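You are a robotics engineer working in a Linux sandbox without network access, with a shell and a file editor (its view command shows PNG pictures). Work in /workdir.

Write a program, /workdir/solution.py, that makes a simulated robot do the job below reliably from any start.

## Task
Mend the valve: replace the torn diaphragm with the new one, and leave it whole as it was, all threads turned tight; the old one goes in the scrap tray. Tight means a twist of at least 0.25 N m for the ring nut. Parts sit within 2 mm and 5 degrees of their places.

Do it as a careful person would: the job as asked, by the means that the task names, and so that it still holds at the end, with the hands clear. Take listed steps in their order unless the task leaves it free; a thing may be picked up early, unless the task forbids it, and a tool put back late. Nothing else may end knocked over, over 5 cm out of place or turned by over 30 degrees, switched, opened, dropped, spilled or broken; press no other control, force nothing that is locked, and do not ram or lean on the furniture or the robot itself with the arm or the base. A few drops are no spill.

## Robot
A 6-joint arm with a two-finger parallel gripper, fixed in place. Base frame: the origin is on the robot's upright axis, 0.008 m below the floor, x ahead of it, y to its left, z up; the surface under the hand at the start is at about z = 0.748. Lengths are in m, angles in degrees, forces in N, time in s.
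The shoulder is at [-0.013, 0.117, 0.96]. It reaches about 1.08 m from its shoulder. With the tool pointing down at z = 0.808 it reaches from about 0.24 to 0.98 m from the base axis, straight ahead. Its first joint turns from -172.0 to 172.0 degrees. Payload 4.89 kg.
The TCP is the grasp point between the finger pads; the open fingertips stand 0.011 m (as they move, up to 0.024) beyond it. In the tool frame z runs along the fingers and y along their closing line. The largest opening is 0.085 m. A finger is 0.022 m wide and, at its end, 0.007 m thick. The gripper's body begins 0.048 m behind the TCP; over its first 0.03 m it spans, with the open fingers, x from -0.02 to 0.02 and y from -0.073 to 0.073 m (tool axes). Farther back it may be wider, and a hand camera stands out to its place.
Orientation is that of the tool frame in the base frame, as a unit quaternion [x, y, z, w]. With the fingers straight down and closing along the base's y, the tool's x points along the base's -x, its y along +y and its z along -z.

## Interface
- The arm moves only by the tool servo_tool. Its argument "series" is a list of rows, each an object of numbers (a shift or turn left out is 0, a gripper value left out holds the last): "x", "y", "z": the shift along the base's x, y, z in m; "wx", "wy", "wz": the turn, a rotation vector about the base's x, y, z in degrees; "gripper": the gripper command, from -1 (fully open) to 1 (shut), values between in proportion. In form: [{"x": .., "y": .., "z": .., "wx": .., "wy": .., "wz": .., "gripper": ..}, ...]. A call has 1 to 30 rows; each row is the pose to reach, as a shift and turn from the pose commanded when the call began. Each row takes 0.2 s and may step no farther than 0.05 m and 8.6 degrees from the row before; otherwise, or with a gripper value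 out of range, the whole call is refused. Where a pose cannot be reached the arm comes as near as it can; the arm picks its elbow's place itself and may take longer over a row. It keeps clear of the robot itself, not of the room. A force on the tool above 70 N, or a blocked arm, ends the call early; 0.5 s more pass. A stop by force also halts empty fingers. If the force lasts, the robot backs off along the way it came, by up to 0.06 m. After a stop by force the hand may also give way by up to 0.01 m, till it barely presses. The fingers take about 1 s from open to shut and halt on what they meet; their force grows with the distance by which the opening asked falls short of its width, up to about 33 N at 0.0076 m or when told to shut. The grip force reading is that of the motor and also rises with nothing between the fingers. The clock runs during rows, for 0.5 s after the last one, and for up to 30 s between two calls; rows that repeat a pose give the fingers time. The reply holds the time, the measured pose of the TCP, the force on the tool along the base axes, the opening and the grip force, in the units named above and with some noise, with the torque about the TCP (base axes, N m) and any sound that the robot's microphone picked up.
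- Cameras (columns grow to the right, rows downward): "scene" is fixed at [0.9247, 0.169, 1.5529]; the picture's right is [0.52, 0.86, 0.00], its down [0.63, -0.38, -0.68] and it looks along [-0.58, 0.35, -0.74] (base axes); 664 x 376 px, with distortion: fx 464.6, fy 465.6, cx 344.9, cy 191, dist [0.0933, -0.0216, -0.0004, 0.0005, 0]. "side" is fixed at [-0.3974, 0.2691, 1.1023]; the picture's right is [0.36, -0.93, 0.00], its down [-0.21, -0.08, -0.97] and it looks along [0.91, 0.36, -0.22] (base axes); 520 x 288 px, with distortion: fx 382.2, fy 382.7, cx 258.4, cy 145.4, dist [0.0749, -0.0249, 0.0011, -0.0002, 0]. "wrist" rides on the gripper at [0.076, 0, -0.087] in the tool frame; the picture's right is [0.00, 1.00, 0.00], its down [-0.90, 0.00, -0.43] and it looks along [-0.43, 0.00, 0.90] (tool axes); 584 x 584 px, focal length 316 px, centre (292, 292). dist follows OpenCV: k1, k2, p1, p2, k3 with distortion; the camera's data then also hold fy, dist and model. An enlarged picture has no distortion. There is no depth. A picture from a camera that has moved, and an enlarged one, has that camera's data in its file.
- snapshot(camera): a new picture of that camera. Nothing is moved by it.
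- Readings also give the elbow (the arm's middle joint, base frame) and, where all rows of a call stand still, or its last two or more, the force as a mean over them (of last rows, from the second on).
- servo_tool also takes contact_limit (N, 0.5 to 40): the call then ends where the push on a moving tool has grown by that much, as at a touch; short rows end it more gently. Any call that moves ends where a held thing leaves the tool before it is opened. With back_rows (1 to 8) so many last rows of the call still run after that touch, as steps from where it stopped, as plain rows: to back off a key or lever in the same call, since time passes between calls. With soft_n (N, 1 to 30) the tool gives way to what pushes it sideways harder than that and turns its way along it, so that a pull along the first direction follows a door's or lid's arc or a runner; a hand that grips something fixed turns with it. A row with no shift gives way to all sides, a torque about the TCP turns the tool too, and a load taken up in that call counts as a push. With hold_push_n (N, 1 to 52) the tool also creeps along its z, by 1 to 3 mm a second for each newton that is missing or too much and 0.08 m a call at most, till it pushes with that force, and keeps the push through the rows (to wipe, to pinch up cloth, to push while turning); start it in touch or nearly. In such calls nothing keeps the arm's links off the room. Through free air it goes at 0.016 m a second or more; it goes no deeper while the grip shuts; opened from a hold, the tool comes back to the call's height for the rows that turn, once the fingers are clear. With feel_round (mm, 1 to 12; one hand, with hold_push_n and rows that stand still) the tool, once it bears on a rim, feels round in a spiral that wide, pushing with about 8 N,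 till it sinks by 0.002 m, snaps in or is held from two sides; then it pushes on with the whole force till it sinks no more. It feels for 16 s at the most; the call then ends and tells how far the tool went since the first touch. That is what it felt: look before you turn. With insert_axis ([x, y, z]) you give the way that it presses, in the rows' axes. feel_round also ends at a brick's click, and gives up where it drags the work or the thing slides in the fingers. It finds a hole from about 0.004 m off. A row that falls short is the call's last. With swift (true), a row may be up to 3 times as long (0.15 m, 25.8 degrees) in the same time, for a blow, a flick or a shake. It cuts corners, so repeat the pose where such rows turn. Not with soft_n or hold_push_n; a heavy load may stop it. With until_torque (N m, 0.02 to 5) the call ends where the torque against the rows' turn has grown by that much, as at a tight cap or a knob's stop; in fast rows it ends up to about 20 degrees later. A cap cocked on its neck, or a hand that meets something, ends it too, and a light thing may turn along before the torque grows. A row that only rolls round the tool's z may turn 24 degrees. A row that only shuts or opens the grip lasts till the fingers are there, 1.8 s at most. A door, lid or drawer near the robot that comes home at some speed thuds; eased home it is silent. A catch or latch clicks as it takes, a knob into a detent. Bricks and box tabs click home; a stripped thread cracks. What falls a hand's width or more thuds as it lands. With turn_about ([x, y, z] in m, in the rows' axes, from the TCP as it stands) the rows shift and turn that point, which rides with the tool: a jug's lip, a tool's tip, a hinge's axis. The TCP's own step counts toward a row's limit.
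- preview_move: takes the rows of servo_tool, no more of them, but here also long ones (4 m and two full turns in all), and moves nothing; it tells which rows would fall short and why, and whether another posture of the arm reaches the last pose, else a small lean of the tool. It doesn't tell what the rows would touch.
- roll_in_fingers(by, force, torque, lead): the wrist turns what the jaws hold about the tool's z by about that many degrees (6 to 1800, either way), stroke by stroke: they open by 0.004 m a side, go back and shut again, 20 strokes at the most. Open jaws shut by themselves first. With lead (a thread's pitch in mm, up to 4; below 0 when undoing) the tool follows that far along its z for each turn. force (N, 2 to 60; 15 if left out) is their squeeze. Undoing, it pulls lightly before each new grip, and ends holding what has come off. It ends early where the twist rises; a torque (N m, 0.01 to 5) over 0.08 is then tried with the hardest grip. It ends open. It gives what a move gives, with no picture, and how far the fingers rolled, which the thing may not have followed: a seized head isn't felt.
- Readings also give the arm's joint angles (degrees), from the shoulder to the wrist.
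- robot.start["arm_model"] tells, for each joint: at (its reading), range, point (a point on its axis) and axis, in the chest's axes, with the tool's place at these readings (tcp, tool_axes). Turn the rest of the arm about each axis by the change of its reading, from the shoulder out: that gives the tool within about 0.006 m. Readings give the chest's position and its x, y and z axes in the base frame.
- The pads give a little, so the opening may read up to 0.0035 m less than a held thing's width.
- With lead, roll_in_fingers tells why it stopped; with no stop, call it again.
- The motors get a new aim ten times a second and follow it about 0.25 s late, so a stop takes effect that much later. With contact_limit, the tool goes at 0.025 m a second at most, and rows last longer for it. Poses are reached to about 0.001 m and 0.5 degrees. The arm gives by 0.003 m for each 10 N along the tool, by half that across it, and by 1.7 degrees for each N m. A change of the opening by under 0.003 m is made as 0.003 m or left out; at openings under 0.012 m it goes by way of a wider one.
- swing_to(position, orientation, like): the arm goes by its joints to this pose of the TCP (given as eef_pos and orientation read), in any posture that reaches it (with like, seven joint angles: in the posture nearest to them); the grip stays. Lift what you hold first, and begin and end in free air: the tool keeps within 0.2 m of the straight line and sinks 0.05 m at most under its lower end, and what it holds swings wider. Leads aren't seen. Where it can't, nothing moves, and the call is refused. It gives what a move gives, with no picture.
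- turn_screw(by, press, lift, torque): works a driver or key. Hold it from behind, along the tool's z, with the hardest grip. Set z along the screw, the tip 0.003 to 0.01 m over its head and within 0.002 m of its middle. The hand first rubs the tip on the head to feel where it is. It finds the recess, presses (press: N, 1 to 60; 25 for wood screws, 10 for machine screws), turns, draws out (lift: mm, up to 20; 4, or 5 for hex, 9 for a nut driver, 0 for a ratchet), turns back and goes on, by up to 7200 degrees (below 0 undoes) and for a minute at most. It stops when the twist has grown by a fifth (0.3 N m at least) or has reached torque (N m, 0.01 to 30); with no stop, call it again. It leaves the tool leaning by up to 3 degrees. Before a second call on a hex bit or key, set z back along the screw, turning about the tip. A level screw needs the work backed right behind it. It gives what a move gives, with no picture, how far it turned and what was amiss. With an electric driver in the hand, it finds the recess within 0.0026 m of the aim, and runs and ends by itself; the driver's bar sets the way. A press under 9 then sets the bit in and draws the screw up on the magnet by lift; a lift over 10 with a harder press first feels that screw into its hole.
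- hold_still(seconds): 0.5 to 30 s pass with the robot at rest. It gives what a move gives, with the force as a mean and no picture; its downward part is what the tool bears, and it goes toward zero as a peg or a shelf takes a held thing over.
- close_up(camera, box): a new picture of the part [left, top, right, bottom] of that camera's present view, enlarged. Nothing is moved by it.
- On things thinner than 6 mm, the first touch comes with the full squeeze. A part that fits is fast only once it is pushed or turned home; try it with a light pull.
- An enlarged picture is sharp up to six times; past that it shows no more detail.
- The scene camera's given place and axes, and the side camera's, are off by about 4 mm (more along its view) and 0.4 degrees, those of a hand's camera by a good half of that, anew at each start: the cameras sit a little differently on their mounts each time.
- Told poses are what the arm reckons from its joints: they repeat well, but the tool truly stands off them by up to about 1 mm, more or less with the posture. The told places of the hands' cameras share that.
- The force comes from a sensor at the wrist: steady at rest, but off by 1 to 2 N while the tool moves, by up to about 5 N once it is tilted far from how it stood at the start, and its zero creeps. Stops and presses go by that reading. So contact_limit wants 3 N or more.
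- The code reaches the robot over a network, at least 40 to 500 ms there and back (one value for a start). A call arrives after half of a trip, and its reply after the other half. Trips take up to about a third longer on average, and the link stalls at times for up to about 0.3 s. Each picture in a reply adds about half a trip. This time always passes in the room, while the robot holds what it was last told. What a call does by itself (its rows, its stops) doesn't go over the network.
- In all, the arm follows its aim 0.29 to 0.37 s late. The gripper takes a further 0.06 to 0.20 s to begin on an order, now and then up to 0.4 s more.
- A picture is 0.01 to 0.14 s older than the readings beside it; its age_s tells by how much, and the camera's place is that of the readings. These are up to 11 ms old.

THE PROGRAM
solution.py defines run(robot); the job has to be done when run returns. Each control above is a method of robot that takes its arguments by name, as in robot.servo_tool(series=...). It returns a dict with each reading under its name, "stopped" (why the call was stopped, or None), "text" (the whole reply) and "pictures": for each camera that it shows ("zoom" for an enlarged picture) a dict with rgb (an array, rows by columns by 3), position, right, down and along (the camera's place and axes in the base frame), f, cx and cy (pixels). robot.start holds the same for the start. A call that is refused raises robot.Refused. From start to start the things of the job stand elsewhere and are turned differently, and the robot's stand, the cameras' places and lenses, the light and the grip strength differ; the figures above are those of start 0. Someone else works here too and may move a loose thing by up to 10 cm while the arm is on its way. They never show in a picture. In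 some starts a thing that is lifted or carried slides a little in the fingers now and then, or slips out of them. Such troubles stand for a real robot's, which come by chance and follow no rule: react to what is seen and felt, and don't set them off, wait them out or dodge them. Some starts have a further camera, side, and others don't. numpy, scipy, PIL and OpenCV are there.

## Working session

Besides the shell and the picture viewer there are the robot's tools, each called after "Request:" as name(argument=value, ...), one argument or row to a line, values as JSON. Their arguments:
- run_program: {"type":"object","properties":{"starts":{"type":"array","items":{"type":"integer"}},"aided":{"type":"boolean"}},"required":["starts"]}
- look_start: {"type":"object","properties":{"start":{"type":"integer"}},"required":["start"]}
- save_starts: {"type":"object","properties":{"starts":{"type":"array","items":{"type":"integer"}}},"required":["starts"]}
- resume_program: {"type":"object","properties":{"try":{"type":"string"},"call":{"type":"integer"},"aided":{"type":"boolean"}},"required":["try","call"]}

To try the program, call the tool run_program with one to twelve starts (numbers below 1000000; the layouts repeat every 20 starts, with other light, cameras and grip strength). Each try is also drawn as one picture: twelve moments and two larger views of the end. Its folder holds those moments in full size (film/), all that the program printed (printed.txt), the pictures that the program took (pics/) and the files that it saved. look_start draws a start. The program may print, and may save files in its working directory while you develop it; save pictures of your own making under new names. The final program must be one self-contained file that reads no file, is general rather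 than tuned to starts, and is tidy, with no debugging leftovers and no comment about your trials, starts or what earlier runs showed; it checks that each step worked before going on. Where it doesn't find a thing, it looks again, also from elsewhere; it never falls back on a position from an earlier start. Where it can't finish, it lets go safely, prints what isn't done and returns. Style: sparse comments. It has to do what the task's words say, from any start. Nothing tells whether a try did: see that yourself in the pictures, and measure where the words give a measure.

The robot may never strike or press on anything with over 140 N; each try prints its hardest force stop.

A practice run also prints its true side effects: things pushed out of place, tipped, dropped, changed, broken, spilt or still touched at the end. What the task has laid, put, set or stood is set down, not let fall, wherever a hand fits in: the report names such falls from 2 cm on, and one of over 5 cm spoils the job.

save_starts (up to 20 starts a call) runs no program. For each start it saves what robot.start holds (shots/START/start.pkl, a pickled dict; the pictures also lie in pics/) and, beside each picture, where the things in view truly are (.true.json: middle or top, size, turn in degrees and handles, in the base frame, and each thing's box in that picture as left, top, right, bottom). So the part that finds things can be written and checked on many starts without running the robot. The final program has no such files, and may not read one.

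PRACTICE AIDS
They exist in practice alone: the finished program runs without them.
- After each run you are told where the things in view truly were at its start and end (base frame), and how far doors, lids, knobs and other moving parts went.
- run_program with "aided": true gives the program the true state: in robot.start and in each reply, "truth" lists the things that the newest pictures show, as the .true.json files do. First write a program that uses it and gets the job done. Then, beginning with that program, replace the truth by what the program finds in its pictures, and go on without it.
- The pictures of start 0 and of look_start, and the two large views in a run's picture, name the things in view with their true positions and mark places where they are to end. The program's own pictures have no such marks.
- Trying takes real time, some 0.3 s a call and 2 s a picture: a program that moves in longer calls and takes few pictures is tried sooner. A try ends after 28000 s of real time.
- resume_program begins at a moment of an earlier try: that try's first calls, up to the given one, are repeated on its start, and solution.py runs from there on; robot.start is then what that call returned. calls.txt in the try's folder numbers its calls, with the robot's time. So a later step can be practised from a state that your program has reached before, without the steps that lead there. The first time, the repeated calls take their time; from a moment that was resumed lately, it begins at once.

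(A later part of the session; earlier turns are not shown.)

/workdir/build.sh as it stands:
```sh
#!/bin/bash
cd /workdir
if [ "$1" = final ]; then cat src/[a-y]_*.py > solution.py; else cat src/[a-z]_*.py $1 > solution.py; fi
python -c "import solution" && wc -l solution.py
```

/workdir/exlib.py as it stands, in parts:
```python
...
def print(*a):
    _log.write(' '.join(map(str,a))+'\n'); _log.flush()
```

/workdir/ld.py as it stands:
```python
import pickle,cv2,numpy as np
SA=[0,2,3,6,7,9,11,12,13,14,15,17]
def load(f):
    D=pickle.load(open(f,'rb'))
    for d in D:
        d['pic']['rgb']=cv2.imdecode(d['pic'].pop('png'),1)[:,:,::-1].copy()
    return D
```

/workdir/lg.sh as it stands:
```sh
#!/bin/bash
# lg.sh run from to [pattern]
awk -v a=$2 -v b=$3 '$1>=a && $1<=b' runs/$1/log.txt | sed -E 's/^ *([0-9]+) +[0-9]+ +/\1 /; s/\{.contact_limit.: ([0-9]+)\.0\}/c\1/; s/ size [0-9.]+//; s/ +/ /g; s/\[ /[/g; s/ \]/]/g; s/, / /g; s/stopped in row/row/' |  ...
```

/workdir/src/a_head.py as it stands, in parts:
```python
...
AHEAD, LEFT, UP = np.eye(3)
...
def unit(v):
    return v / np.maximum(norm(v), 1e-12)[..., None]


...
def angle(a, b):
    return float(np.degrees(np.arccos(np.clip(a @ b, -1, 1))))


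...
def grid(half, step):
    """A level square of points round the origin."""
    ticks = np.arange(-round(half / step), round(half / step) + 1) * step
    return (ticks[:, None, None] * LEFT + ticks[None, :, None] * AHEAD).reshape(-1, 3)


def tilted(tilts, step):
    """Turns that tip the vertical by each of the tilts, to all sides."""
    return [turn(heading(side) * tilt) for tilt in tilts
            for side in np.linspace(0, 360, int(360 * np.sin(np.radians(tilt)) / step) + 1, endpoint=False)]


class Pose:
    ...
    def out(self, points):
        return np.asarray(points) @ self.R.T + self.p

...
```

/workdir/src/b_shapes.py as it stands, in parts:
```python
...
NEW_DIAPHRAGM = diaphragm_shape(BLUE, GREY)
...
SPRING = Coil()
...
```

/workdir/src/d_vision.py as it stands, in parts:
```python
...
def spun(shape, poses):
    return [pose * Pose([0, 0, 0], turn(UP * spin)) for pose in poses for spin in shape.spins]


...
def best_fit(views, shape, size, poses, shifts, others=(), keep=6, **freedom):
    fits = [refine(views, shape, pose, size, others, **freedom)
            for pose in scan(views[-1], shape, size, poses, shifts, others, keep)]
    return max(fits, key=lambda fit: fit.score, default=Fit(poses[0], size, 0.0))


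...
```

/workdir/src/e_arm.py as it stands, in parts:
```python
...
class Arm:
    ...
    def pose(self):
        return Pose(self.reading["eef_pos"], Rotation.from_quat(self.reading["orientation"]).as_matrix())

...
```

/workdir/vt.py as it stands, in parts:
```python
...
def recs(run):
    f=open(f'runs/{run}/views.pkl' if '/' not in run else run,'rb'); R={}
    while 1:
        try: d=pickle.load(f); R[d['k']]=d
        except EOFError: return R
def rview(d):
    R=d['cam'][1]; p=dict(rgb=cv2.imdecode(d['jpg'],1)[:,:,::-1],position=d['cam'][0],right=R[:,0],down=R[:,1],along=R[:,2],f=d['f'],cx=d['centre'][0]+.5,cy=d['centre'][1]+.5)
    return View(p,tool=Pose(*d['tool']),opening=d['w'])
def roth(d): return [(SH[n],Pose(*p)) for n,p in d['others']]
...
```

```bash
cd /workdir && cat src/d_vision.py src/f_bench.py
```

```text
# ---------------------------------------------------------------- seeing

Fit = namedtuple("Fit", "pose size score")
DIRECTIONS = 8


def blur(image, sigma):
    return cv2.GaussianBlur(image, (0, 0), sigma)


def ramp(x, low, high):
    return np.clip((x - low) / (high - low), 0, 1)


def sample(image, uv):
    return cv2.remap(image, uv.astype(np.float32), None, cv2.INTER_LINEAR, borderMode=cv2.BORDER_REPLICATE)


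class View:
    """A picture with its camera; mount is the correction of the camera's told pose."""

    def __init__(self, picture, mount=Pose([0, 0, 0]), tool=None, opening=WIDE):
        axes = np.array([picture[k] for k in ("right", "down", "along")]).T
        self.told = Pose(picture["position"], Rotation.from_matrix(axes).as_matrix())
        self.camera = self.told * mount
        self.f, self.centre = picture["f"], np.array([picture["cx"], picture["cy"]]) - 0.5
        self.rgb = (picture["rgb"] / 140).astype(np.float32)
        self.tone = blur(np.sqrt(self.rgb + 0.03), 0.8)
        self.tool, self.opening = tool, opening
        self.squash, self.cached = 0.0, None

    def project(self, X):
        v = self.camera.into(X)
        return self.centre + self.f * v[..., :2] / np.maximum(v[..., 2:], 1e-3)

    def shows(self, X):
        """Which points are in the picture and not behind the hand."""
        uv = self.project(X)
        seen = ((uv > 3) & (uv < np.array(self.rgb.shape[1::-1]) - 4)).all(-1)
        if self.tool is None:
            return seen
        eye = self.tool.into(self.camera.p)
        ray = self.tool.into(X) - eye + 1e-9
        for low, high in hand_boxes(self.opening):
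            a, b = (low - eye) / ray, (high - eye) / ray
            enter, leave = np.minimum(a, b).max(-1), np.maximum(a, b).min(-1)
            seen &= ~((enter < leave) & (enter < 1) & (leave > 0))
        return seen

    def evidence(self, pixels_per_mm):
        """Coarse maps, one for each direction of edge and of glint and one for each colour."""
        if self.cached:
            return self.cached
        shrink = min(1.0, 3.0 / pixels_per_mm)
        mm = pixels_per_mm * shrink
        rgb = cv2.resize(self.rgb, None, fx=shrink, fy=shrink, interpolation=cv2.INTER_AREA)
        tone = blur(np.sqrt(rgb + 0.03), 0.7)
        gx, gy = cv2.Sobel(tone, -1, 1, 0) / 8, cv2.Sobel(tone, -1, 0, 1) / 8
        xx, yy, xy = (gx * gx).sum(2), (gy * gy).sum(2), (gx * gy).sum(2)
        slope = np.sqrt(xx + yy)
        crisp = np.maximum(slope - 0.7 * blur(slope, mm) - 0.002, 0)
        edges = crisp / (crisp + 0.012), np.arctan2(2 * xy, xx - yy) / 2
        grey = blur(tone.mean(2), 0.3 * mm)
        xx, yy, xy = (-cv2.Sobel(grey, -1, i, j) / 4 * mm * mm for i, j in ((2, 0), (0, 2), (1, 1)))
        ridge = np.maximum((xx + yy) / 2 + np.hypot((xx - yy) / 2, xy), 0)
        glints = ridge ** 2 / (ridge ** 2 + 0.2 ** 2), np.arctan2(2 * xy, xx - yy) / 2
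        maps = []
        for (strength, across), spread in ((edges, 5), (glints, 3)):
            kernel = cv2.getStructuringElement(cv2.MORPH_ELLIPSE, (spread, spread))
            for k in range(DIRECTIONS):
                aligned = strength * np.cos(across - k * np.pi / DIRECTIONS) ** 12
                maps.append(blur(cv2.dilate(aligned, kernel), 0.3 * spread))
        r, g, b = np.moveaxis(blur(rgb, 0.7) + 0.02, 2, 0)
        top = np.maximum(np.maximum(r, g), b)
        plain = ramp(1 - np.minimum(np.minimum(r, g), b) / top, 0.5, 0.3)
        maps += [ramp((b - r) / (b + r), 0.15, 0.3), ramp((g - np.maximum(r, b)) / g, 0.05, 0.18),
                 ramp(top, 0.85, 0.6) * plain, ramp(top, 0.2, 0.45) * plain, ramp((r - b) / (r + b), 0.08, 0.18),
                 ramp(blur(ridge, 1.2 * mm), 0.04, 0.12)]
        self.cached = np.stack(maps), shrink
        return self.cached


def spun(shape, poses):
    return [pose * Pose([0, 0, 0], turn(UP * spin)) for pose in poses for spin in shape.spins]


def marks_in(view, shape, pose, size, step, others=()):
    """A shape's marks that this view shows, in the base frame."""
    points, along, kinds = shape.marks(pose.into(view.camera.p) / size, step)
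    points, along = pose.out(points * size), along @ pose.R.T
    if view.squash:
        flatten = view.squash * np.outer(view.tool.R[:, 1], view.tool.R[:, 1])
        points, along = points - (points - pose.p) @ flatten, along - along @ flatten
    seen = view.shows(points)
    for other, at in others:
        seen &= ~other.hides(at.into(points) / size, at.into(view.camera.p) / size)
    return points[seen], along[seen], kinds[seen]


def normals_in(view, points, along):
    uv = view.project(points)
    return uv, unit(view.project(points + along * 1e-4) - uv)[:, ::-1] * [1, -1]


def scan(view, shape, size, poses, shifts, others=(), keep=6):
    """Tries each pose with each shift, and returns those that match the view best."""
    middle = UP * shape.height * size / 2
    maps, shrink = view.evidence(view.f * size / norm(poses[0].out(middle) - view.camera.p))
    _, rows, columns = maps.shape
    steps = (shifts @ view.camera.R).astype(np.float32)
    cx, cy = ((view.centre + 0.5) * shrink).tolist()
    found = []
    for pose in poses:
        points, along, kinds = marks_in(view, shape, pose, size, 3.0, others)
        lines = kinds <= GLINT
        if lines.sum() < 15 or lines.all():
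            continue
        normal = normals_in(view, points, along)[1]
        direction = np.round(np.arctan2(normal[:, 1], normal[:, 0]) / np.pi * DIRECTIONS).astype(int) % DIRECTIONS
        layer = np.where(lines, kinds * DIRECTIONS + direction, 2 * DIRECTIONS + kinds - BLUE)
        v = view.camera.into(points).astype(np.float32)
        zoom = float(view.f * shrink) / (v[:, 2] + steps[:, 2:])
        column = np.clip((v[:, 0] + steps[:, :1]) * zoom + cx, 0, columns - 1).astype(np.int32)
        row = np.clip((v[:, 1] + steps[:, 1:2]) * zoom + cy, 0, rows - 1).astype(np.int32)
        weights = np.where(lines, 0.75 / lines.sum(), 0.25 / (~lines).sum()).astype(np.float32)
        scores = maps.take((layer * rows + row) * columns + column) @ weights
        found.append((scores.max() * min(1, 3 * lines.sum() / shape.usual), pose + shifts[scores.argmax()]))
    return [pose for _, pose in sorted(found, key=lambda item: -item[0])[:keep]]


def match_lines(view, uv, normal, kinds, mm, reach):
    """For each mark, the way along its normal to the likeliest edge or glint, and its strength."""
    half = int(2.5 * reach + 0.8 * mm) + 3
    t = np.arange(-half, half + 1.0)
    across = uv[:, None] + normal[:, None] * t[:, None]
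    aside = normal[:, None, ::-1] * [1.5, -1.5]
    left, middle, right = (sample(view.tone, across + aside * k) for k in (-1, 0, 1))
    tone = (left + middle + right) / 3
    edge = np.maximum(norm(np.gradient(tone, axis=1)) - norm(right - left) / 2, 0)
    grey, gap = cv2.GaussianBlur(tone.mean(2), (0, 1), 0.25 * mm), int(0.8 * mm) + 1
    glint = np.maximum(grey - (np.roll(grey, gap, 1) + np.roll(grey, -gap, 1)) / 2, 0) / 6
    response = np.where((kinds == GLINT)[:, None], glint, edge)
    before, here, after = response[:, :-2], response[:, 1:-1], response[:, 2:]
    strength = here / (here + 0.008) * ((here >= before) & (here > after))
    best = (strength * here ** 0.25 * np.exp(-0.5 * (t[1:-1] / reach) ** 2)).argmax(1)
    before, here, after, strength = (a[np.arange(len(uv)), best] for a in (before, here, after, strength))
    return t[best + 1] + 0.5 * (before - after) / np.minimum(before + after - 2 * here, -1e-6), strength


def refine(views, shape, pose, size, others=(), sized=False, mounted=False, gripped=False, axis=None,
           reaches=(1.2, 0.8, 0.6, 0.4, 0.3, 0.2, 0.2)):
    """Pulls a shape onto its edges in the views.

    sized and mounted also free its size and the camera's mount; gripped keeps its axis midway
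    between the pads, and axis keeps it along that direction.
    """
    slack = np.array([5.0] * 3 + [0.1] * 3 + [0.03 if sized else 1e-7]
                     + ([3.0] * 3 + [0.0005] * 3 if mounted else [1e-7] * 6))
    for reach in reaches:
        rows, wanted, weights, scores = [], [], [], []
        middle = pose.out(UP * shape.height * size / 2)
        for view in views:
            points, along, kinds = marks_in(view, shape, pose, size, 1.0, others)
            lines = kinds <= GLINT
            if lines.sum() < 30 or lines.all():
                return Fit(pose, size, 0.0)
            mm = view.f * size / norm(middle - view.camera.p)
            maps, shrink = view.evidence(mm)
            column, row = ((view.project(points[~lines]) + 0.5) * shrink).astype(int).T
            colours = maps[2 * DIRECTIONS + kinds[~lines] - BLUE, row, column].mean()
            points = points[lines]
            uv, normal = normals_in(view, points, along[lines])
            offset, strength = match_lines(view, uv, normal, kinds[lines], mm, max(reach * mm, 1.0))
            v = view.camera.into(points) * 1000
            slope = np.c_[normal, -(normal * v[:, :2]).sum(1) / v[:, 2]] * view.f / v[:, 2:] / mm
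            push, arm = slope @ view.camera.R.T, (points - middle) * 1000
            rows.append(np.c_[push, np.cross(arm, push), (arm * push).sum(1), -slope, -np.cross(v, slope)])
            wanted.append(offset / mm)
            weights.append(strength)
            hits = strength * np.exp(-0.5 * (offset / max(0.25 * mm, 1.0)) ** 2)
            scores.append(hits.sum() / max(len(hits), shape.usual) * (0.5 + 0.5 * colours))
        rows, wanted, weights = (np.concatenate(a) for a in (rows, wanted, weights))
        ties = np.zeros((5, 14))
        if gripped:
            tool = views[0].tool
            y = tool.R[:, 1]
            ties[0, :3], ties[0, 13] = y * 3, 3000 * y @ (tool.p - middle)
            ties[1, 3:6], ties[1, 13] = np.cross(pose.z, y) * 100, -100 * pose.z @ y
        if axis is not None:
            ties[2:, 3:6], ties[2:, 13] = 3000 * (np.eye(3) - np.outer(axis, axis)), 3000 * np.cross(pose.z, axis)
        x = np.zeros(13)
        for _ in range(4):
            w = 10 * weights / (1 + ((wanted - rows @ x) / (0.6 * reach)) ** 2) ** 2
            x = np.linalg.solve(rows.T @ (rows * w[:, None]) + ties[:, :13].T @ ties[:, :13] + np.diag(slack ** -2),
                                rows.T @ (w * wanted) + ties[:, :13].T @ ties[:, 13])
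        size *= 1 + x[6]
        R = turn(np.degrees(x[3:6])) @ pose.R
        pose = Pose(middle + x[:3] / 1000 - R[:, 2] * shape.height * size / 2, R)
        for view in views if mounted else ():
            view.camera = view.camera * Pose(x[7:10] / 1000, turn(np.degrees(x[10:])))
    return Fit(pose, size, float(np.mean(scores) + min(scores)) / 2)


def best_fit(views, shape, size, poses, shifts, others=(), keep=6, **freedom):
    fits = [refine(views, shape, pose, size, others, **freedom)
            for pose in scan(views[-1], shape, size, poses, shifts, others, keep)]
    return max(fits, key=lambda fit: fit.score, default=Fit(poses[0], size, 0.0))


def intersect(sights):
    """The place, camera mount and size that best agree with fits in single views."""
    rows = [np.c_[np.eye(3), -view.told.R, (view.camera.p - fit.pose.p) / fit.size] for view, fit in sights]
    rows.append(np.c_[np.zeros((3, 3)), 0.1 * np.eye(3), np.zeros(3)])
    sums = [view.told.p for view, _ in sights] + [np.zeros(3)]
    x = np.linalg.lstsq(np.concatenate(rows), np.concatenate(sums), rcond=None)[0]
    return Pose(x[:3]), Pose(x[3:6]), x[6]


# ---------------------------------------------------------------- the bench

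class Patch(namedtuple("Patch", "pose half")):
    def covers(self, points, margin=0.0):
        return (np.abs(self.pose.into(points)[..., :2]) < self.half + margin).all(-1)


class Chart:
    """A level raster round a frame, on which pictures and heights are laid out."""

    def __init__(self, frame, half, cell):
        self.frame, self.half, self.cell = frame, half, cell
        count = 2 * round(half / cell) + 1
        self.local = grid(half, cell).reshape(count, count, 3)
        self.points = frame.out(self.local)

    def cells(self, points):
        cells = np.round((self.frame.into(points)[..., :2] + self.half) / self.cell)
        return np.clip(cells, 0, len(self.local) - 1).astype(np.int32)

    def disc(self, radius):
        return cv2.getStructuringElement(cv2.MORPH_ELLIPSE, (2 * round(radius / self.cell) + 1,) * 2)

    def colours(self, view, height):
        uv = view.project(self.points + UP * height).clip(-9, 9999).astype(np.float32)
        return cv2.remap(blur(view.rgb, 0.7), uv, None, cv2.INTER_LINEAR) + 0.03

    def rectangles(self, mask, height, gap):
        mask = cv2.morphologyEx(mask.astype(np.uint8), cv2.MORPH_OPEN, self.disc(0.004))
        for contour in cv2.findContours(cv2.dilate(mask, self.disc(gap / 2)), cv2.RETR_LIST, cv2.CHAIN_APPROX_SIMPLE)[0]:
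            if cv2.contourArea(contour, oriented=True) < 0:
                centre, sides, yaw = cv2.minAreaRect(contour)
                pose = Pose([*(np.array(centre) * self.cell - self.half), height],
                            turn(UP * (yaw if sides[0] > sides[1] else yaw + 90)))
                yield Patch(self.frame * pose, (np.sort(sides)[::-1] * self.cell - gap) / 2)

    def patches(self, ratio, height, least, most, gap):
        """Areas with sides between least and most that keep their outline as the threshold rises."""
        found, before = [], []
        for threshold in np.geomspace(0.85, 3, 24):
            now = [p for p in self.rectangles(ratio > threshold, height, gap)
                   if least < 2 * p.half[1] and 2 * p.half[0] < most]
            found += [patch for patch in now if not any(p.covers(patch.pose.p) for p in found)
                      and any(norm(patch.pose.p - p.pose.p) + norm(patch.half - p.half) < 0.008 for p in before)]
            before = now
        return found

    def blueness(self, view):
        r, g, b = np.moveaxis(self.colours(view, 0.005), 2, 0)
        return b / (0.7 * r + 0.3 * g) * (b > 0.25)

    def discs(self, view):
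        return [patch.pose.p for patch in self.patches(self.blueness(view), 0.0, 0.016, 0.06, 0.008)]

    def trays(self, view):
        r, g, _ = np.moveaxis(self.colours(view, 0.018), 2, 0)
        return self.patches(r / g * (r > 1.4 * g), 0.018, 0.06, 0.17, 0.016)

    def valves(self, view, hand):
        """Where a green dome may stand on a blue plate, those nearest to a red tray and the hand first."""
        r, g, b = np.moveaxis(self.colours(view, 0.088), 2, 0)
        green = ramp(g / np.maximum(r, b), 1.15, 1.35) ** 2 + 1e-4
        weights = [green * plate.covers(self.points) for plate in self.patches(self.blueness(view), 0.0, 0.07, 0.3, 0.056)]
        spots = [np.tensordot(w, self.points) / w.sum() for w in weights]
        trays = self.trays(view)
        return sorted((spot for spot in spots if 0.3 < norm((spot - SHOULDER)[:2]) < 1.0),
                      key=lambda spot: norm(spot - hand) + 2 * min((norm(spot - t.pose.p) for t in trays), default=0))


# A way to grip a part where it is width wide, at this height, with the fingertips depth lower.
Hold = namedtuple("Hold", "width height depth cost", defaults=[0])


class Part:
    """A part that sits at seat over the valve's origin and first meets the valve at entry, in nominal millimetres.

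    Its first hold is the one to fit it with; rests are the tilts at which it can lie.
    """

    def __init__(self, name, shape, seat, entry, rests, *holds):
        self.name, self.shape, self.seat, self.entry, self.rests, self.holds = name, shape, seat, entry, rests, holds
        self.pose, self.fallen = None, False


class Bench(Chart):
    """What stands round the valve; x runs along the board and y away from the robot."""
    VALVE_HEIGHT, BOARD_STEP = 58.0, 0.009
    PLATE, PIPE = (79.5, 51.5, 9.0), (78.0, 20.0, 48.0)

    def __init__(self, valve, size, view):
        self.size = size
        foot = valve - UP * self.VALVE_HEIGHT * size
        near = Chart(Pose(foot), 0.14, 0.002)
        blue = near.blueness(view)
        blue = ramp(blue / np.median(blue), 1.1, 1.3)
        yaw = max(range(180), key=lambda a: blue[self.block(Pose(foot, turn(UP * a)), self.PLATE).covers(near.points)].mean())
        yaw += 180 * (heading(yaw + 90) @ (foot - SHOULDER) < 0)
        super().__init__(Pose(foot, turn(UP * yaw)), 0.56, 0.002)
        self.plate, self.tray, self.tints = self.frame, None, None
        self.survey(view)
        ticks = self.local[0, :, 0]
        edges = []
        for share, limit in ((self.bare[abs(ticks) < 0.04].mean(0), 0.34), (self.bare[:, abs(ticks) < 0.1].mean(1), 0.15)):
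            bare = ticks[(share > 0.3) & (abs(ticks) > 0.05)]
            edges.append((bare[bare < 0].max(initial=-limit), bare[bare > 0].min(initial=limit)))
        self.board = Patch(self.frame * Pose([*np.mean(edges, 1), 0]), np.ptp(edges, 1) / 2)
        self.back = max(edges[1][1], 0.12) + 0.03

    def block(self, pose, sides):
        return Patch(pose, np.array(sides[:2]) * self.size)

    def survey(self, view):
        """Notes where the table is bare, where blue discs lie and where the tray stands."""
        rgb = self.colours(view, -self.BOARD_STEP / 2)
        tint, lit = rgb / rgb.sum(2, keepdims=True), rgb.max(2) > 0.4
        if self.tints is None:
            self.tints = [np.median(tint[lit & area], 0)
                          for area in (self.local[..., 1] < -0.07, norm(self.local - 0.09 * LEFT) < 0.04)]
        table, board = self.tints
        bare = lit & (norm(tint - table) < 0.5 * norm(board - table))
        self.bare = cv2.medianBlur(bare.astype(np.uint8), 7)
        self.blue_spots = [spot for spot in self.discs(view) if not self.block(self.plate, self.PLATE).covers(spot)]
        self.spot_tray(view)

    def spot_tray(self, view):
        near = self.tray.pose.p if self.tray else self.frame.p
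        tray = min(self.trays(view), key=lambda patch: norm(patch.pose.p - near), default=None)
        self.tray = tray or self.tray
        return tray

    def floor(self, points):
        level = self.frame.p[2] - self.BOARD_STEP * ~self.board.covers(points)
        level = level + self.PLATE[2] * self.size * self.block(self.plate, self.PLATE).covers(points)
        return level + 0.004 * self.tray.covers(points) if self.tray else level

    def heights(self, parts, margin):
        """How high things stand on each cell, grown sideways by the margin."""
        top = self.floor(self.points)
        # The leaflet leans back from behind the board.
        raised = [(self.local[..., 1] > self.back, np.minimum(2 * (self.local[..., 1] - self.back), 0.27)),
                  (self.block(self.plate, self.PIPE).covers(self.points), self.PIPE[2] * self.size)]
        if self.tray:
            raised.append((self.tray.covers(self.points) & ~self.tray.covers(self.points, -0.008), 0.022))
        for where, height in raised:
            top = np.where(where, self.frame.p[2] + height, top)
        for part in parts:
            rings = part.pose.out(part.shape.hull * self.size).reshape(len(part.shape.profile), -1, 3)
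            for band in np.concatenate([rings[:-1], rings[1:]], 1):
                layer = cv2.fillConvexPoly(np.zeros_like(top), cv2.convexHull(self.cells(band)), band[:, 2].max())
                top = np.maximum(top, layer)
        return cv2.dilate(top.astype(np.float32), self.disc(margin))

    def gap(self, top, points):
        column, row = self.cells(points).T
        return (points[:, 2] - top[row, column]).min()

    def free_spot(self, taken):
        """A bare place on the table, near the valve and in easy reach, with room for the open hand."""
        usable = (self.local[..., 1] < 0) & ~self.board.covers(self.points)
        room = cv2.distanceTransform(self.bare * usable, cv2.DIST_L2, 5) * self.cell
        for spot in taken:
            room = np.minimum(room, norm((self.points - spot)[..., :2]) - 0.055)
        stretch = norm((self.points - SHOULDER)[..., :2])
        cost = norm(self.local) + 20 * (np.maximum(0.055 - room, 0) + np.maximum(abs(stretch - 0.6) - 0.22, 0))
        best = np.unravel_index(cost.argmin(), cost.shape)
        if room[best] < 0.035:
            raise Setback("there is no free place on the table")
        return self.points[best] - UP * self.BOARD_STEP
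```

```bash
cd /workdir && cat src/z_dev.py; ./lg.sh 019_start48 0 520 "achieve|locate|!!|pick|set_down|find_tray|unscrew" 110 | head -70
```

```text
# ================= development logging
import time as _time, pickle as _pickle, traceback as _tb
np.set_printoptions(precision=2, suppress=True, linewidth=220)
_log = open('log.txt', 'a'); _S = dict(n=0, depth=0, T={}, t0=_time.time(), rep=None, k=0, t=0)
def L(*a):
    _log.write('%5.0f %4.0f ' % (_S['t'], _time.time() - _S['t0']) + ' ' * _S['depth'] + ' '.join(map(str, a)) + '\n'); _log.flush()
_NAMES = {id(DOME): 'dome', id(NECK): 'neck', id(NUT): 'ring nut', id(BONNET): 'valve bonnet', id(SPRING): 'valve spring', id(TORN_DIAPHRAGM): 'torn diaphragm', id(NEW_DIAPHRAGM): 'diaphragm'}
_KEYS = {'time', 'eef_pos', 'orientation', 'contact_force', 'mean force', 'ft_torque', 'grip_width', 'gripper_force', 'joint angles', 'stopped', 'text', 'pictures', 'truth', 'elbow', 'chest position', 'chest axes'}
class _Proxy:
    def __init__(s, r): s._r = r; s.start = r.start; s.Refused = r.Refused
    def __getattr__(s, name):
        def f(**k):
            if _S['n'] > 1000: raise SystemError('dev call budget')
            r = getattr(s._r, name)(**k); _S['n'] += 1
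            for t in r.get('truth') or []:
                if 'centre' in t: _S['T'][t['name']] = dict(t, n=_S['n'])
            if 'eef_pos' in r:
                _S['t'] = r['time']
                L('.', _S['n'], name[:5], len(k.get('series', [])), {a: round(float(b), 2) for a, b in k.items() if isinstance(b, (int, float))} or '', np.round(r['eef_pos'], 4).tolist(), 'j6', r['joint angles'][-1], 'F', r['contact_force'], 'Tz', r['ft_torque'][2], 'w', r['grip_width'], r['gripper_force'], (r['stopped'] or '').replace('the force on the tool changed by as much as was asked', 'TOUCH').split('; the commanded')[0], r.get('sound') or '')
                rep = _S['rep']; t = rep and rep.held and _S['T'].get(_NAMES[id(rep.held.shape)])
                if t and t['n'] == _S['n']:
                    T = Pose(r['eef_pos'], Rotation.from_quat(r['orientation']).as_matrix()); c = T.into(np.array(t['centre'])) * 1000
                    if _S.get('c') is not None and norm(c - _S['c']) > 1.9: L('!S slide', rep.held.name, c - _S['c'], 'tilt', t['tilt'], 'tool %.0f' % angle(T.z, -UP))
                    _S['c'] = c
                if not (rep and rep.held): _S['c'] = None
                if name != 'servo_tool' or set(r) - _KEYS: L('..', ' | '.join(l for l in r['text'].split('\n') if not l.startswith(('chest', 'elbow', 'time', 'eef', 'orien', 'contact_f', 'ft_', 'grip', 'joint'))))
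            return r
        return f
def _wrap(cls, name):
    g = getattr(cls, name)
    def f(self, *a, **k):
        L('>', name, *[x.name for x in a if isinstance(x, Part)]); _S['depth'] += 1
        try: return g(self, *a, **k)
        except Exception as e:
            if not getattr(e, 'seen', 0): L('!!', name, repr(e)); print('!', int(_S['t']), str(e)[:90]); e.seen = 1
            raise
        finally: _S['depth'] -= 1
    setattr(cls, name, f)
for _n in 'find_valve calibrate locate examine plan_grasp reach_for pick look_in_hand release set_down achieve lower_in unscrew set_aside scrap find_tray put_in screw_down let_go survey tighten make_room'.split():
    if hasattr(Repair, _n): _wrap(Repair, _n)
def _report(tag, views, shape, fit, others):
    _S['k'] += 1; rep = _S['rep']; mid = fit.pose.out(UP * shape.height * fit.size / 2); name = _NAMES[id(shape)]; t = _S['T'].get(name)
    L('*', _S['k'], tag, name, len(views), 'score %.2f' % fit.score, 'at', (fit.pose.p - rep.body.pose.p) * 1000 if rep.bench else '', 'tilt %.1f' % angle(fit.pose.z, UP), 'size %.3f' % (fit.size * 1000),
      *(('err', (mid - t['centre']) * 1000, t['tilt'], 'old' * (t['n'] != _S['n'])) if t else ()))
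    v = views[-1]; im = np.clip(v.rgb * 140 + .5, 0, 255).astype(np.uint8)[:, :, ::-1].copy()
    with open('views.pkl', 'ab') as o:
        pk = lambda P: (P.p, P.R)
        _pickle.dump(dict(k=_S['k'], tag=tag, name=name, jpg=cv2.imencode('.jpg', im, [1, 96])[1], cam=pk(v.camera), f=v.f, centre=v.centre, tool=pk(v.tool), w=v.opening, pose=pk(fit.pose), size=fit.size, score=fit.score, truth=t, others=[(_NAMES.get(id(a), 'neck'), pk(b)) for a, b in others]), o)
_best = best_fit
def best_fit(views, shape, size, poses, shifts, others=(), **k):
    fit = _best(views, shape, size, poses, shifts, others, **k)
    if shape is not DOME or _S['rep'].bench or fit.score > .45: _report('hand' if k.get('gripped') else 'fit', views, shape, fit, others)
    return fit
_lih = Repair.look_in_hand
def _look(self):
    a = self.in_hand; ok = _lih(self); b = self.in_hand; t = _S['T'].get(_NAMES[id(self.held.shape)])
    L('* in hand', ok, a.p * 1000, np.degrees(a.z[:2]), '->', b.p * 1000, np.degrees(b.z[:2]), *(('err', (self.middle(self.held) - t['centre']) * 1000, t['tilt']) if t else ()))
    return ok
Repair.look_in_hand = _look
_init = Repair.__init__
def _i(self, r): _init(self, r); _S['rep'] = self
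Repair.__init__ = _i
_run = run
def run(robot):
    try: _run(_Proxy(robot))
    except Exception: L(_tb.format_exc()); print(_tb.format_exc()[-500:])
    L('end', 'cpu %.0f' % _time.process_time())
43 > achieve new diaphragm
46 > locate new diaphragm
199 > pick new diaphragm
210 > set_down
225 > locate new diaphragm
233 > achieve ring nut
237 > locate ring nut
246 > pick ring nut
253 > unscrew
344 > set_down
363 > locate ring nut
370 > achieve bonnet
374 > locate bonnet
384 > pick bonnet
403 > set_down
418 > locate bonnet
425 > achieve spring
429 > locate spring
438 > pick spring
458 > set_down
472 > locate spring
480 > achieve torn diaphragm
484 > locate torn diaphragm
493 > pick torn diaphragm
504 > find_tray
504 !! DROP ('torn-' 0.85) 10
510 !! find_tray Setback('the torn diaphragm is not in the fingers')
514 > locate torn diaphragm
```

```bash
cd /workdir && ./lg.sh 019_start48 40 200 "\* " 150 | head -40; echo; ./lg.sh 019_start58 0 480 "achieve|!!" 110 | head; echo;  ./lg.sh 019_start51 0 400 "achieve|!!" 110 | head; ls runs/019_start48 runs/019_start48/pics | head -30
```

```text
54 * 13 fit diaphragm 1 score 0.76 at [173.72 25.85 -60.06] tilt 0.1 err [-0.52 -0.11 0.95] 0 
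56 * 14 fit diaphragm 1 score 0.10 at [161.47 38.18 -60.85] tilt 1.2 err [-76.78 41.5 0.15] 0 
60 * 15 fit diaphragm 1 score 0.00 at [0. 0. -4.17] tilt 0.0 err [-238.27 3.05 56.84] 0 
62 * 16 fit diaphragm 1 score 0.21 at [17.61 -14.62 18.4] tilt 60.7 err [-218.31 0.01 72.49] 0 
65 * 17 fit diaphragm 1 score 0.33 at [10.65 -5.33 22.41] tilt 42.9 err [-235.28 -7.43 79.79] 0 
69 * 18 fit diaphragm 1 score 0.33 at [10.97 -4.56 23.26] tilt 41.2 err [-234.44 -6.88 80.91] 0 
72 * 19 fit diaphragm 1 score 0.23 at [-4.03 -10.98 -23.77] tilt 121.4 err [-253.78 -9.43 16.63] 0 
76 * 20 fit diaphragm 1 score 0.20 at [-23.72 -41.95 -52.25] tilt 121.3 err [-262. -50.49 -11.84] 0 
80 * 21 fit diaphragm 1 score 0.30 at [-82.78 -28.13 -31.08] tilt 117.2 err [-333.07 -26.06 10.17] 0 
84 * 22 fit diaphragm 1 score 0.24 at [28.82 28.39 -24.92] tilt 118.4 err [-209.18 19.51 16.08] 0 
89 * 23 fit diaphragm 1 score 0.28 at [-19.09 47.57 -50.19] tilt 115.0 err [-256.36 62.85 -8.48] 0 
93 * 24 fit diaphragm 1 score 0.26 at [-50.58 -41.85 -53.16] tilt 122.9 err [-288.04 -50.16 -13.07] 0 
98 * 25 fit diaphragm 1 score 0.20 at [67.26 -33.1 -48.46] tilt 118.7 err [-159.12 -30.43 -7.51] 0 
102 * 26 fit diaphragm 1 score 0.30 at [-79.96 32.96 -46.21] tilt 115.6 err [-330.45 35.62 -4.61] 0 
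106 * 27 fit diaphragm 1 score 0.25 at [60.08 21.54 -59.73] tilt 121.6 err [-168.1 30.21 -19.38] 0 
111 * 28 fit diaphragm 1 score 0.08 at [-42.55 -177.49 -64.27] tilt 23.1 err [-280.13 -179.72 -4.35] 0 
115 * 29 fit diaphragm 1 score 0.17 at [-99.65 -21.86 -36.19] tilt 119.1 err [-349.73 -19.76 4.68] 0 
120 * 30 fit diaphragm 1 score 0.18 at [216.32 0. -43.04] tilt 119.5 err [-33.63 4.69 -2.26] 0 
124 * 31 fit diaphragm 1 score 0.13 at [-1.52 220.4 -53.9] tilt 119.5 err [-240.1 211.65 -13.11] 0 
129 * 32 fit diaphragm 1 score 0.08 at [-127.7 -186.13 -74.99] tilt 2.8 err [-365.53 -182.57 -14.] 0 
133 * 33 fit diaphragm 1 score 0.08 at [49.84 -184.89 -64.39] tilt 20.3 err [-186.31 -177.65 -4.22] 0 
137 * 34 fit diaphragm 1 score 0.18 at [-202.81 -42.73 -60.88] tilt 21.5 err [-445.96 -40.6 -0.82] 0 
142 * 35 fit diaphragm 1 score 0.12 at [126.12 -63.71 -51.82] tilt 118.0 err [-110.41 -48.83 -10.74] 0 
147 * 36 fit diaphragm 1 score 0.16 at [-180.75 53.82 -42.36] tilt 121.2 err [-419.9 68.43 -1.93] 0 
152 * 37 fit diaphragm 1 score 0.12 at [171.21 134.63 -34.8] tilt 121.2 err [-67.11 126.08 5.63] 0 
157 * 38 fit diaphragm 1 score 0.16 at [-107.18 200.22 -41.32] tilt 119.9 err [-355.56 209.23 -0.63] 0 
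160 * 39 fit diaphragm 1 score 0.12 at [52.41 124.75 -51.66] tilt 115.7 err [-187.52 139.9 -10.09] 0 
166 * 40 fit diaphragm 1 score 0.07 at [-188.66 -127.05 -62.7] tilt 24.2 err [-422.23 -121.05 -2.89] 0 
171 * 41 fit diaphragm 1 score 0.08 at [204.91 -215.87 -47.] tilt 121.5 err [-34.94 -201.37 -6.63] 0 
176 * 42 fit diaphragm 1 score 0.18 at [-177.05 214.58 -63.03] tilt 21.2 err [-417.96 213.51 -2.94] 0 
180 * 43 fit diaphragm 1 score 0.13 at [111.5 220.19 -47.3] tilt 121.6 err [-127.04 211.69 -6.95] 0 
192 * 44 fit diaphragm 1 score 0.76 at [237.74 -2.12 -59.92] tilt 0.1 err [-0.51 0.91 1.09] 0 
195 * 45 fit diaphragm 1 score 0.81 at [238.15 -2.39 -59.96] tilt 0.1 err [-0.1 0.64 1.04] 0 
199 * 46 fit diaphragm 2 score 0.75 at [238.39 -2.53 -61.] tilt 0.1 err [0.11 0.51 0.] 0 

32 > achieve new diaphragm
200 > achieve ring nut
352 > achieve bonnet
392 > achieve spring
438 > achieve torn diaphragm
463 !! DROP ('torn-' 0.95) 11
469 !! find_tray Setback('the torn diaphragm is not in the fingers')

34 > achieve new diaphragm
88 > achieve ring nut
261 > achieve bonnet
310 > achieve spring
359 > achieve torn diaphragm
387 !! DROP ('torn-' 0.3) 3
391 !! find_tray Setback('the torn diaphragm is not in the fingers')
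runs/019_start48:
calls.txt
film
film.png
log.txt
pics
printed.txt
solution.py
views.pkl

runs/019_start48/pics:
000_scene.json
000_scene.png
000_side.json
000_side.png
000_wrist.json
000_wrist.png
001_zoom.json
001_zoom.png
003_zoom.json
003_zoom.png
004_zoom.json
004_zoom.png
007_zoom.json
007_zoom.png
008_zoom.json
008_zoom.png
011_zoom.json
011_zoom.png
014_zoom.json
```

```bash
cd /workdir && ./lg.sh 019_start58 30 200 "\* " 150 | head -5; ./lg.sh 019_start45 795 900 "\* " 150 | head -30; cat sv.py; tail -12 runs/019_start45/printed.txt | cut -c1-200; ls runs/019_start45/film
```

```text
41 * 13 fit diaphragm 1 score 0.68 at [240.3 -6.27 -63.15] tilt 0.0 err [-0.57 0.49 0.5] 0 
43 * 14 fit diaphragm 1 score 0.10 at [231.59 5.3 -67.63] tilt 0.3 err [-36.2 -55.91 -3.98] 0 
46 * 15 fit diaphragm 1 score 0.00 at [0. 0. -4.36] tilt 0.0 err [-267.87 -61.24 59.28] 0 
48 * 16 fit diaphragm 1 score 0.00 at [2.36 -0.44 9.65] tilt 10.4 err [-263. -62.18 73.07] 0 
50 * 17 fit diaphragm 1 score 0.31 at [0.27 2.58 45.62] tilt 120.2 err [-264.36 -70.48 87.94] 0 
798 * 135 fit diaphragm 1 score 0.18 at [-111.69 128.55 -9.98] tilt 97.6 err [-117.3 192.8 45.08] 137 
802 * 136 fit diaphragm 1 score 0.19 at [75.37 43.71 -51.75] tilt 91.1 err [81.58 123.49 4.84] 137 
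807 * 137 fit diaphragm 1 score 0.21 at [-57.62 138.14 -23.9] tilt 79.6 err [-63.91 202.42 35.42] 137 
812 * 138 fit diaphragm 1 score 0.24 at [102.5 146.52 -26.88] tilt 93.1 err [96.02 210.59 29.24] 137 
818 * 139 fit diaphragm 1 score 0.35 at [-103.15 -124.24 -49.06] tilt 146.1 err [-102.85 -46.97 -3.56] 137 
821 * 140 fit diaphragm 1 score 0.34 at [-100.09 -123.69 -52.55] tilt 149.0 err [-100.72 -48.2 -7.42] 137 
824 * 141 fit diaphragm 1 score 0.19 at [118.74 -123.94 -56.7] tilt 124.0 err [105.57 -55.96 -7.5] 137 
829 * 142 fit diaphragm 1 score 0.21 at [-159.93 180.2 -59.19] tilt 74.9 err [-171.02 270.6 1.23] 137 
834 * 143 fit diaphragm 1 score 0.33 at [180.13 150.05 -39.2] tilt 102.4 err [174.11 214.46 14.73] 137 
838 * 144 fit diaphragm 1 score 0.27 at [180.24 150.59 -30.51] tilt 101.2 err [174.32 214.95 23.69] 137 
841 * 145 fit diaphragm 1 score 0.23 at [-9.52 1.89 22.88] tilt 4.9 err [-17.97 79.27 93.4] 137 
851 * 146 fit diaphragm 1 score 0.40 at [9.27 -73.27 -56.74] tilt 125.5 err [6.78 -5.59 -7.84] 137 
854 * 147 fit diaphragm 1 score 0.35 at [11.41 -72.47 -59.51] tilt 128.4 err [8.44 -4.57 -11.15] 137 
857 * 148 fit diaphragm 1 score 0.31 at [-95.18 -125.29 -61.83] tilt 134.2 err [-93.11 -50.44 -14.51] 137 
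861 * 149 fit diaphragm 1 score 0.23 at [-6.1 1.63 2.81] tilt 2.1 err [-12.99 79.61 73.36] 137 
863 * 150 fit diaphragm 1 score 0.30 at [-11.34 4.81 32.69] tilt 125.5 err [-8.36 78.31 81.59] 137 
865 * 151 fit diaphragm 1 score 0.25 at [-13.49 2.47 43.03] tilt 42.4 err [-30.01 79.28 110.02] 137 
869 * 152 fit diaphragm 1 score 0.23 at [28.65 -25.72 -33.98] tilt 123.8 err [10.94 56.67 15.26] 137 
873 * 153 fit diaphragm 1 score 0.37 at [9.73 -71.47 -56.74] tilt 125.8 err [12.11 11.65 -7.89] 137 
877 * 154 fit diaphragm 1 score 0.27 at [10.83 -72.01 -57.38] tilt 128.5 err [12.95 10.79 -9.04] 137 
880 * 155 fit diaphragm 1 score 0.20 at [-81.51 -12.84 -35.66] tilt 118.6 err [-100.84 64.11 14.64] 137 
883 * 156 fit diaphragm 1 score 0.18 at [54.18 0.81 -36.87] tilt 117.7 err [34.81 77.02 13.61] 137 
886 * 157 fit diaphragm 1 score 0.21 at [-34.13 45.85 -38.4] tilt 120.8 err [-43.4 135.18 11.44] 137 
890 * 158 fit diaphragm 1 score 0.28 at [-70.84 -26.73 -66.08] tilt 112.8 err [-90.71 49.42 -14.52] 137 
894 * 159 fit diaphragm 1 score 0.20 at [13.12 -69.27 -58.56] tilt 120.3 err [16.41 3.27 -8.61] 137 
897 * 160 fit diaphragm 1 score 0.23 at [-32.09 43.35 -45.86] tilt 119.5 err [-38.64 132.97 4.26] 137 
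900 * 161 fit diaphragm 1 score 0.18 at [56.49 40.08 -35.84] tilt 122.6 err [55.49 108.16 13.64] 137 
from vt import *
import sys
ims=[];L=[]
for a in sys.argv[3:]:
    run,ks=a.split(':'); R=recs(run)
    for k in ([k for k in R if R[k]['tag']==ks or R[k]['name']==ks] if not ks[0].isdigit() else map(int,ks.split(','))):
        ims.append(rdraw(R[k])); L.append(f"{run} {k} {R[k]['score']:.2f}")
mont(ims,'tmp/m.png',int(sys.argv[1]),int(sys.argv[2]),L)
drop ('bonnet-', 0.25)
! 276 the bonnet is not in the fingers
drop ('new+', 0.83)
! 497 the new diaphragm is not in the fingers
! 1330 the new diaphragm was not found
Stopped: the new diaphragm was not found. Not done: put in the new diaphragm; put in the spring; put on the bonnet; screw the ring nut tight; check the scrap tray.
00_0s.png
01_41s.png
02_70s.png
03_112s.png
04_238s.png
05_334s.png
06_416s.png
07_581s.png
08_719s.png
09_993s.png
10_1165s.png
11_1337s.png
```

```bash
cd /workdir && python sv.py 3 420 019_start45:146,147,153
```

```text
(no output)
```

View /workdir/tmp/m.png

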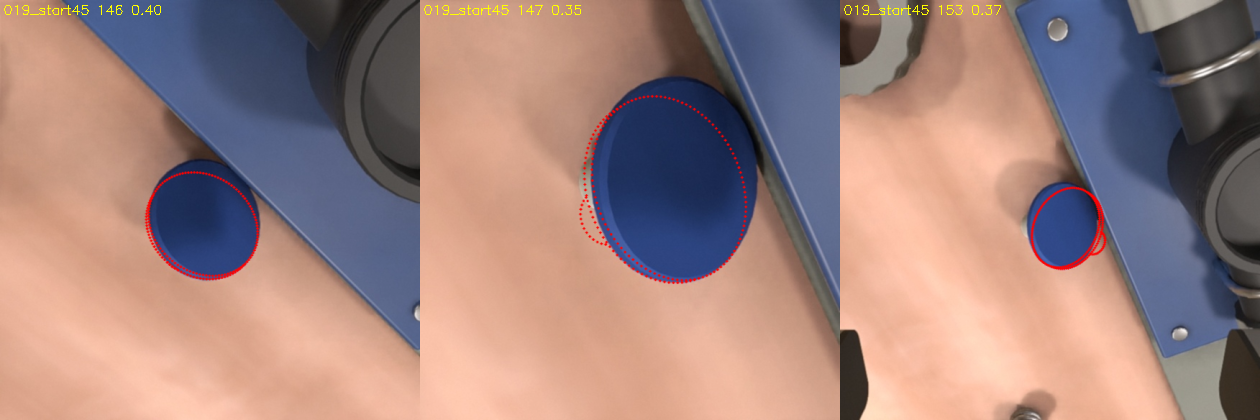

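```bash
cd /workdir && ./lg.sh 019_start50 355 396 "\* |TOUCH|!!|servo" 170 | head -24; K=$(./lg.sh 019_start50 355 376 "\* " 170 | tail -2 | awk '{print $3}' | paste -sd,); python sv.py 2 480 019_start50:$K
```

```text
357 . 126 servo 8 [0.4237 0.4974 0.9036] j6 60.0 F [0.8 -0.3 0.3] Tz -0.01 w 0.0851 0.1 
357 * 36 fit valve spring 1 score 0.46 at [15.1 -15.1 -5.06] tilt 1.2 err [-0.24 -0.53 -12.18] 0 
362 . 128 servo 15 [0.4389 0.4826 0.8918] j6 -40.0 F [0.3 0.4 0.5] Tz 0.0 w 0.0851 0.1 
362 * 37 fit valve spring 2 score 0.44 at [14.68 -14.92 -2.5] tilt 1.0 err [-0.54 -0.29 -9.62] 0 
366 . 130 servo 7 [0.4388 0.4826 0.88] j6 0.2 F [0.1 0.1 0.4] Tz 0.0 w 0.0294 0.1 
368 . 131 servo 3 [0.4388 0.4826 0.88] j6 0.2 F [0.0 -0.1 0.5] Tz -0.01 w 0.0294 0.1 
370 . 132 servo 3 [0.4377 0.4828 0.8802] j6 0.3 F [0.2 0.0 0.0] Tz 0.0 w 0.0294 0.1 
371 . 133 servo 3 [0.4387 0.4825 0.88] j6 0.2 F [0.1 -0.1 0.3] Tz 0.01 w 0.0294 0.1 
373 . 134 servo 3 [0.4387 0.4825 0.88] j6 0.2 F [0.0 -0.1 0.3] Tz 0.0 w 0.0294 0.1 
374 . 135 servo 3 [0.4381 0.4834 0.8801] j6 0.3 F [0.6 0.1 0.4] Tz 0.01 w 0.0294 0.2 
376 . 136 servo 9 c6 [0.438 0.4836 0.8583] j6 0.3 F [0.4 0.1 0.6] Tz -0.02 w 0.0294 0.1 row 7: TOUCH 
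376 !! reach_for Setback('the fingers met something on their way to the spring')
378 . 137 servo 3 [0.4379 0.4837 0.8591] j6 0.3 F [0.5 0.4 0.4] Tz -0.01 w 0.0435 0.0 
381 . 138 servo 6 [0.4379 0.4836 0.8941] j6 0.3 F [0.4 0.0 -0.5] Tz -0.04 w 0.0435 0.1 
384 . 139 servo 10 [0.4388 0.4832 0.9016] j6 59.9 F [0.5 0.2 -0.2] Tz -0.02 w 0.0851 0.1 
384 * 38 fit valve spring 1 score 0.66 at [-0.39 0.07 6.76] tilt 0.3 err [-0.89 -0.14 -0.35] 0 
388 . 141 servo 10 [0.4382 0.4825 0.9033] j6 0.1 F [0.3 0.1 -0.2] Tz -0.02 w 0.0848 0.0 
388 * 39 fit valve spring 2 score 0.64 at [-0.15 -0.17 6.92] tilt 1.0 err [-0.57 -0.28 -0.19] 0 
391 . 143 servo 3 [0.4382 0.4825 0.8864] j6 -0.2 F [0.7 0.4 0.4] Tz 0.0 w 0.0416 0.1 
394 . 144 servo 10 c6 [0.4383 0.4827 0.8571] j6 -0.2 F [0.4 -0.3 0.3] Tz -0.01 w 0.0419 0.2 row 9: TOUCH 
394 !! reach_for Setback('the fingers met something on their way to the spring')
396 . 145 servo 3 [0.4383 0.4827 0.8574] j6 -0.2 F [0.4 -0.2 0.3] Tz -0.01 w 0.056 0.1 
```

View /workdir/tmp/m.png

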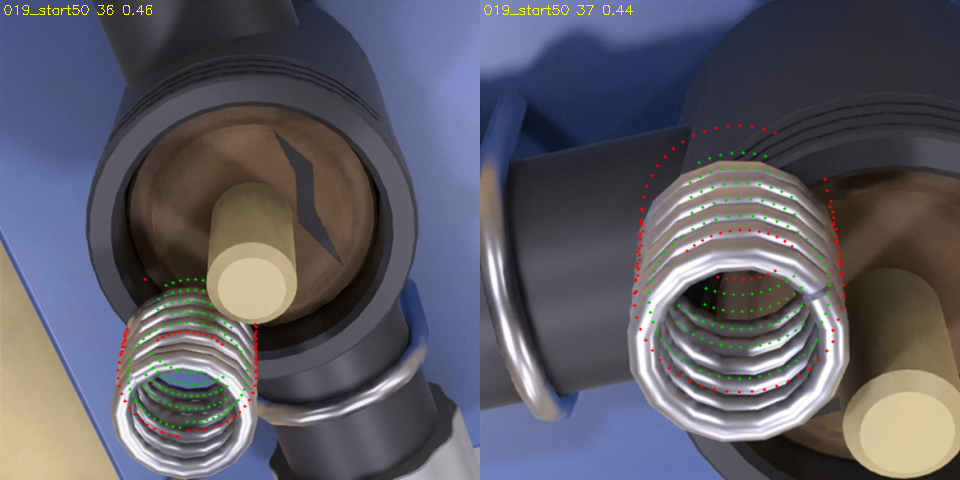

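```bash
cd /workdir && cat vt.py | head -60; cat ed.py; cat mkfault.py | head -50
```

```text
import time,glob
from ld import *; from mont import mont
for f in sorted(glob.glob('src/[a-y]_*.py')): exec(open(f).read())
np.set_printoptions(precision=3,suppress=True,linewidth=200)
def draw(v,items,w=140):
    im=np.clip(v.rgb*w,0,255).astype(np.uint8)[:,:,::-1].copy()
    for shape,fit,oth in items:
        P,T,K=marks_in(v,shape,fit.pose,fit.size,1.0,oth)
        for u,k in zip(v.project(P),K):
            if k<=GLINT: cv2.circle(im,tuple(np.round(u*8).astype(int).tolist()),10,(0,0,255) if k==EDGE else (0,200,0),-1,cv2.LINE_AA,3)
    return im
def mkview(d,m=Pose([0,0,0])): return View(d['pic'],m,tool=Pose(d['pos'],Rotation.from_quat(d['ori']).as_matrix()),opening=d['w'])
SH={'ring nut':NUT,'valve bonnet':BONNET,'valve spring':SPRING,'torn diaphragm':TORN_DIAPHRAGM,'diaphragm':NEW_DIAPHRAGM,'neck':NECK,'dome':globals().get('DOME')}
def recs(run):
    f=open(f'runs/{run}/views.pkl' if '/' not in run else run,'rb'); R={}
    while 1:
        try: d=pickle.load(f); R[d['k']]=d
        except EOFError: return R
def rview(d):
    R=d['cam'][1]; p=dict(rgb=cv2.imdecode(d['jpg'],1)[:,:,::-1],position=d['cam'][0],right=R[:,0],down=R[:,1],along=R[:,2],f=d['f'],cx=d['centre'][0]+.5,cy=d['centre'][1]+.5)
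    return View(p,tool=Pose(*d['tool']),opening=d['w'])
def roth(d): return [(SH[n],Pose(*p)) for n,p in d['others']]
def rdraw(d): return draw(rview(d),[(SH[d['name']],Fit(Pose(*d['pose']),d['size'],0),roth(d))])
class F:
    def __init__(s,n): s.n='/workdir/src/'+n; s.s=open(s.n).read()
    def __enter__(s): return s
    def __exit__(s,t,*a):
        if t is None: open(s.n,'w').write(s.s)
    def rep(s,a,b):
        assert a in s.s,a
        s.s=s.s.replace(a,b)
    def between(s,a,b,new):
        i=s.s.index(a); j=s.s.index(b,i) if b else len(s.s)
        s.s=s.s[:i]+new+s.s[j:]
import json,glob,sys,subprocess
def mk(plan):
    P={}
    for s,v in plan.items():
        for fn in glob.glob(f'shots/{s%20}/pics/*.true.json'):
            d=json.load(open(fn)); d=d if isinstance(d,list) else d.get('things',d)
            t=[t for t in d if t['name']=='valve bonnet']
            if t: P[tuple(t[0]['centre'][:2])]=v; break
        else: print('none',s)
    open('tmp/fault_now.py','w').write(open('tmp/fault.py').read().replace('PLANS',repr(P)))
    print(subprocess.run('./build.sh tmp/fault_now.py',shell=True,capture_output=True,text=True), list(plan))
```

```bash
cd /workdir && cat > tmp/o1.py <<'E'
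from vt import *
R=recs('019_start50'); a,b=R[36],R[37]; v1,v2=rview(a),rview(b); s=a['size']; P=Pose(*a['pose'])
mid=lambda sh,P: P.out(UP*sh.height*s/2)
depths=np.outer(np.arange(-0.015,0.015,0.0007),unit(mid(SPRING,P)-v1.camera.p))
t=time.time()
f=best_fit([v1,v2],SPRING,s,spun(SPRING,[P+P.z*k*3.55*s for k in range(-3,4)]),depths,roth(b))
print('spring',f.score,(mid(SPRING,f.pose)-b['truth']['centre'])*1000,time.time()-t)
R=recs('019_start45')
for k0,k in((146,147),(153,154)):
  d=R[k]; v=rview(d); s=d['size']; P=Pose(*R[k0]['pose']); sh=NEW_DIAPHRAGM; half=UP*sh.height*s/2
  for tl in((0,),(0,12),(0,12,24)):
    for rises in ((0,),(0,.008),(-.008,0,.008,.016)):
      t=time.time()
      poses=[Pose(mid(sh,P)+UP*r,Q@P.R)*Pose(-half) for r in rises for Q in tilted(tl,12)]
      f=best_fit([v],sh,s,poses,grid(.012,.00124),roth(d))
      print(k,tl,rises,len(poses),'%.2f'%f.score,(mid(sh,f.pose)-d['truth']['centre'])*1000,'%.0f'%angle(f.pose.z,UP),'%.1f'%(time.time()-t))
E
PYTHONPATH=. python tmp/o1.py
```

```text
Traceback (most recent call last):
  File "/workdir/tmp/o1.py", line 1, in <module>
    from vt import *
  File "/workdir/vt.py", line 2, in <module>
    from ld import *; from mont import mont
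    ^^^^^^^^^^^^^^^^
  File "/workdir/ld.py", line 1, in <module>
    import pickle,cv2,numpy as np
ModuleNotFoundError: No module named 'cv2'
```

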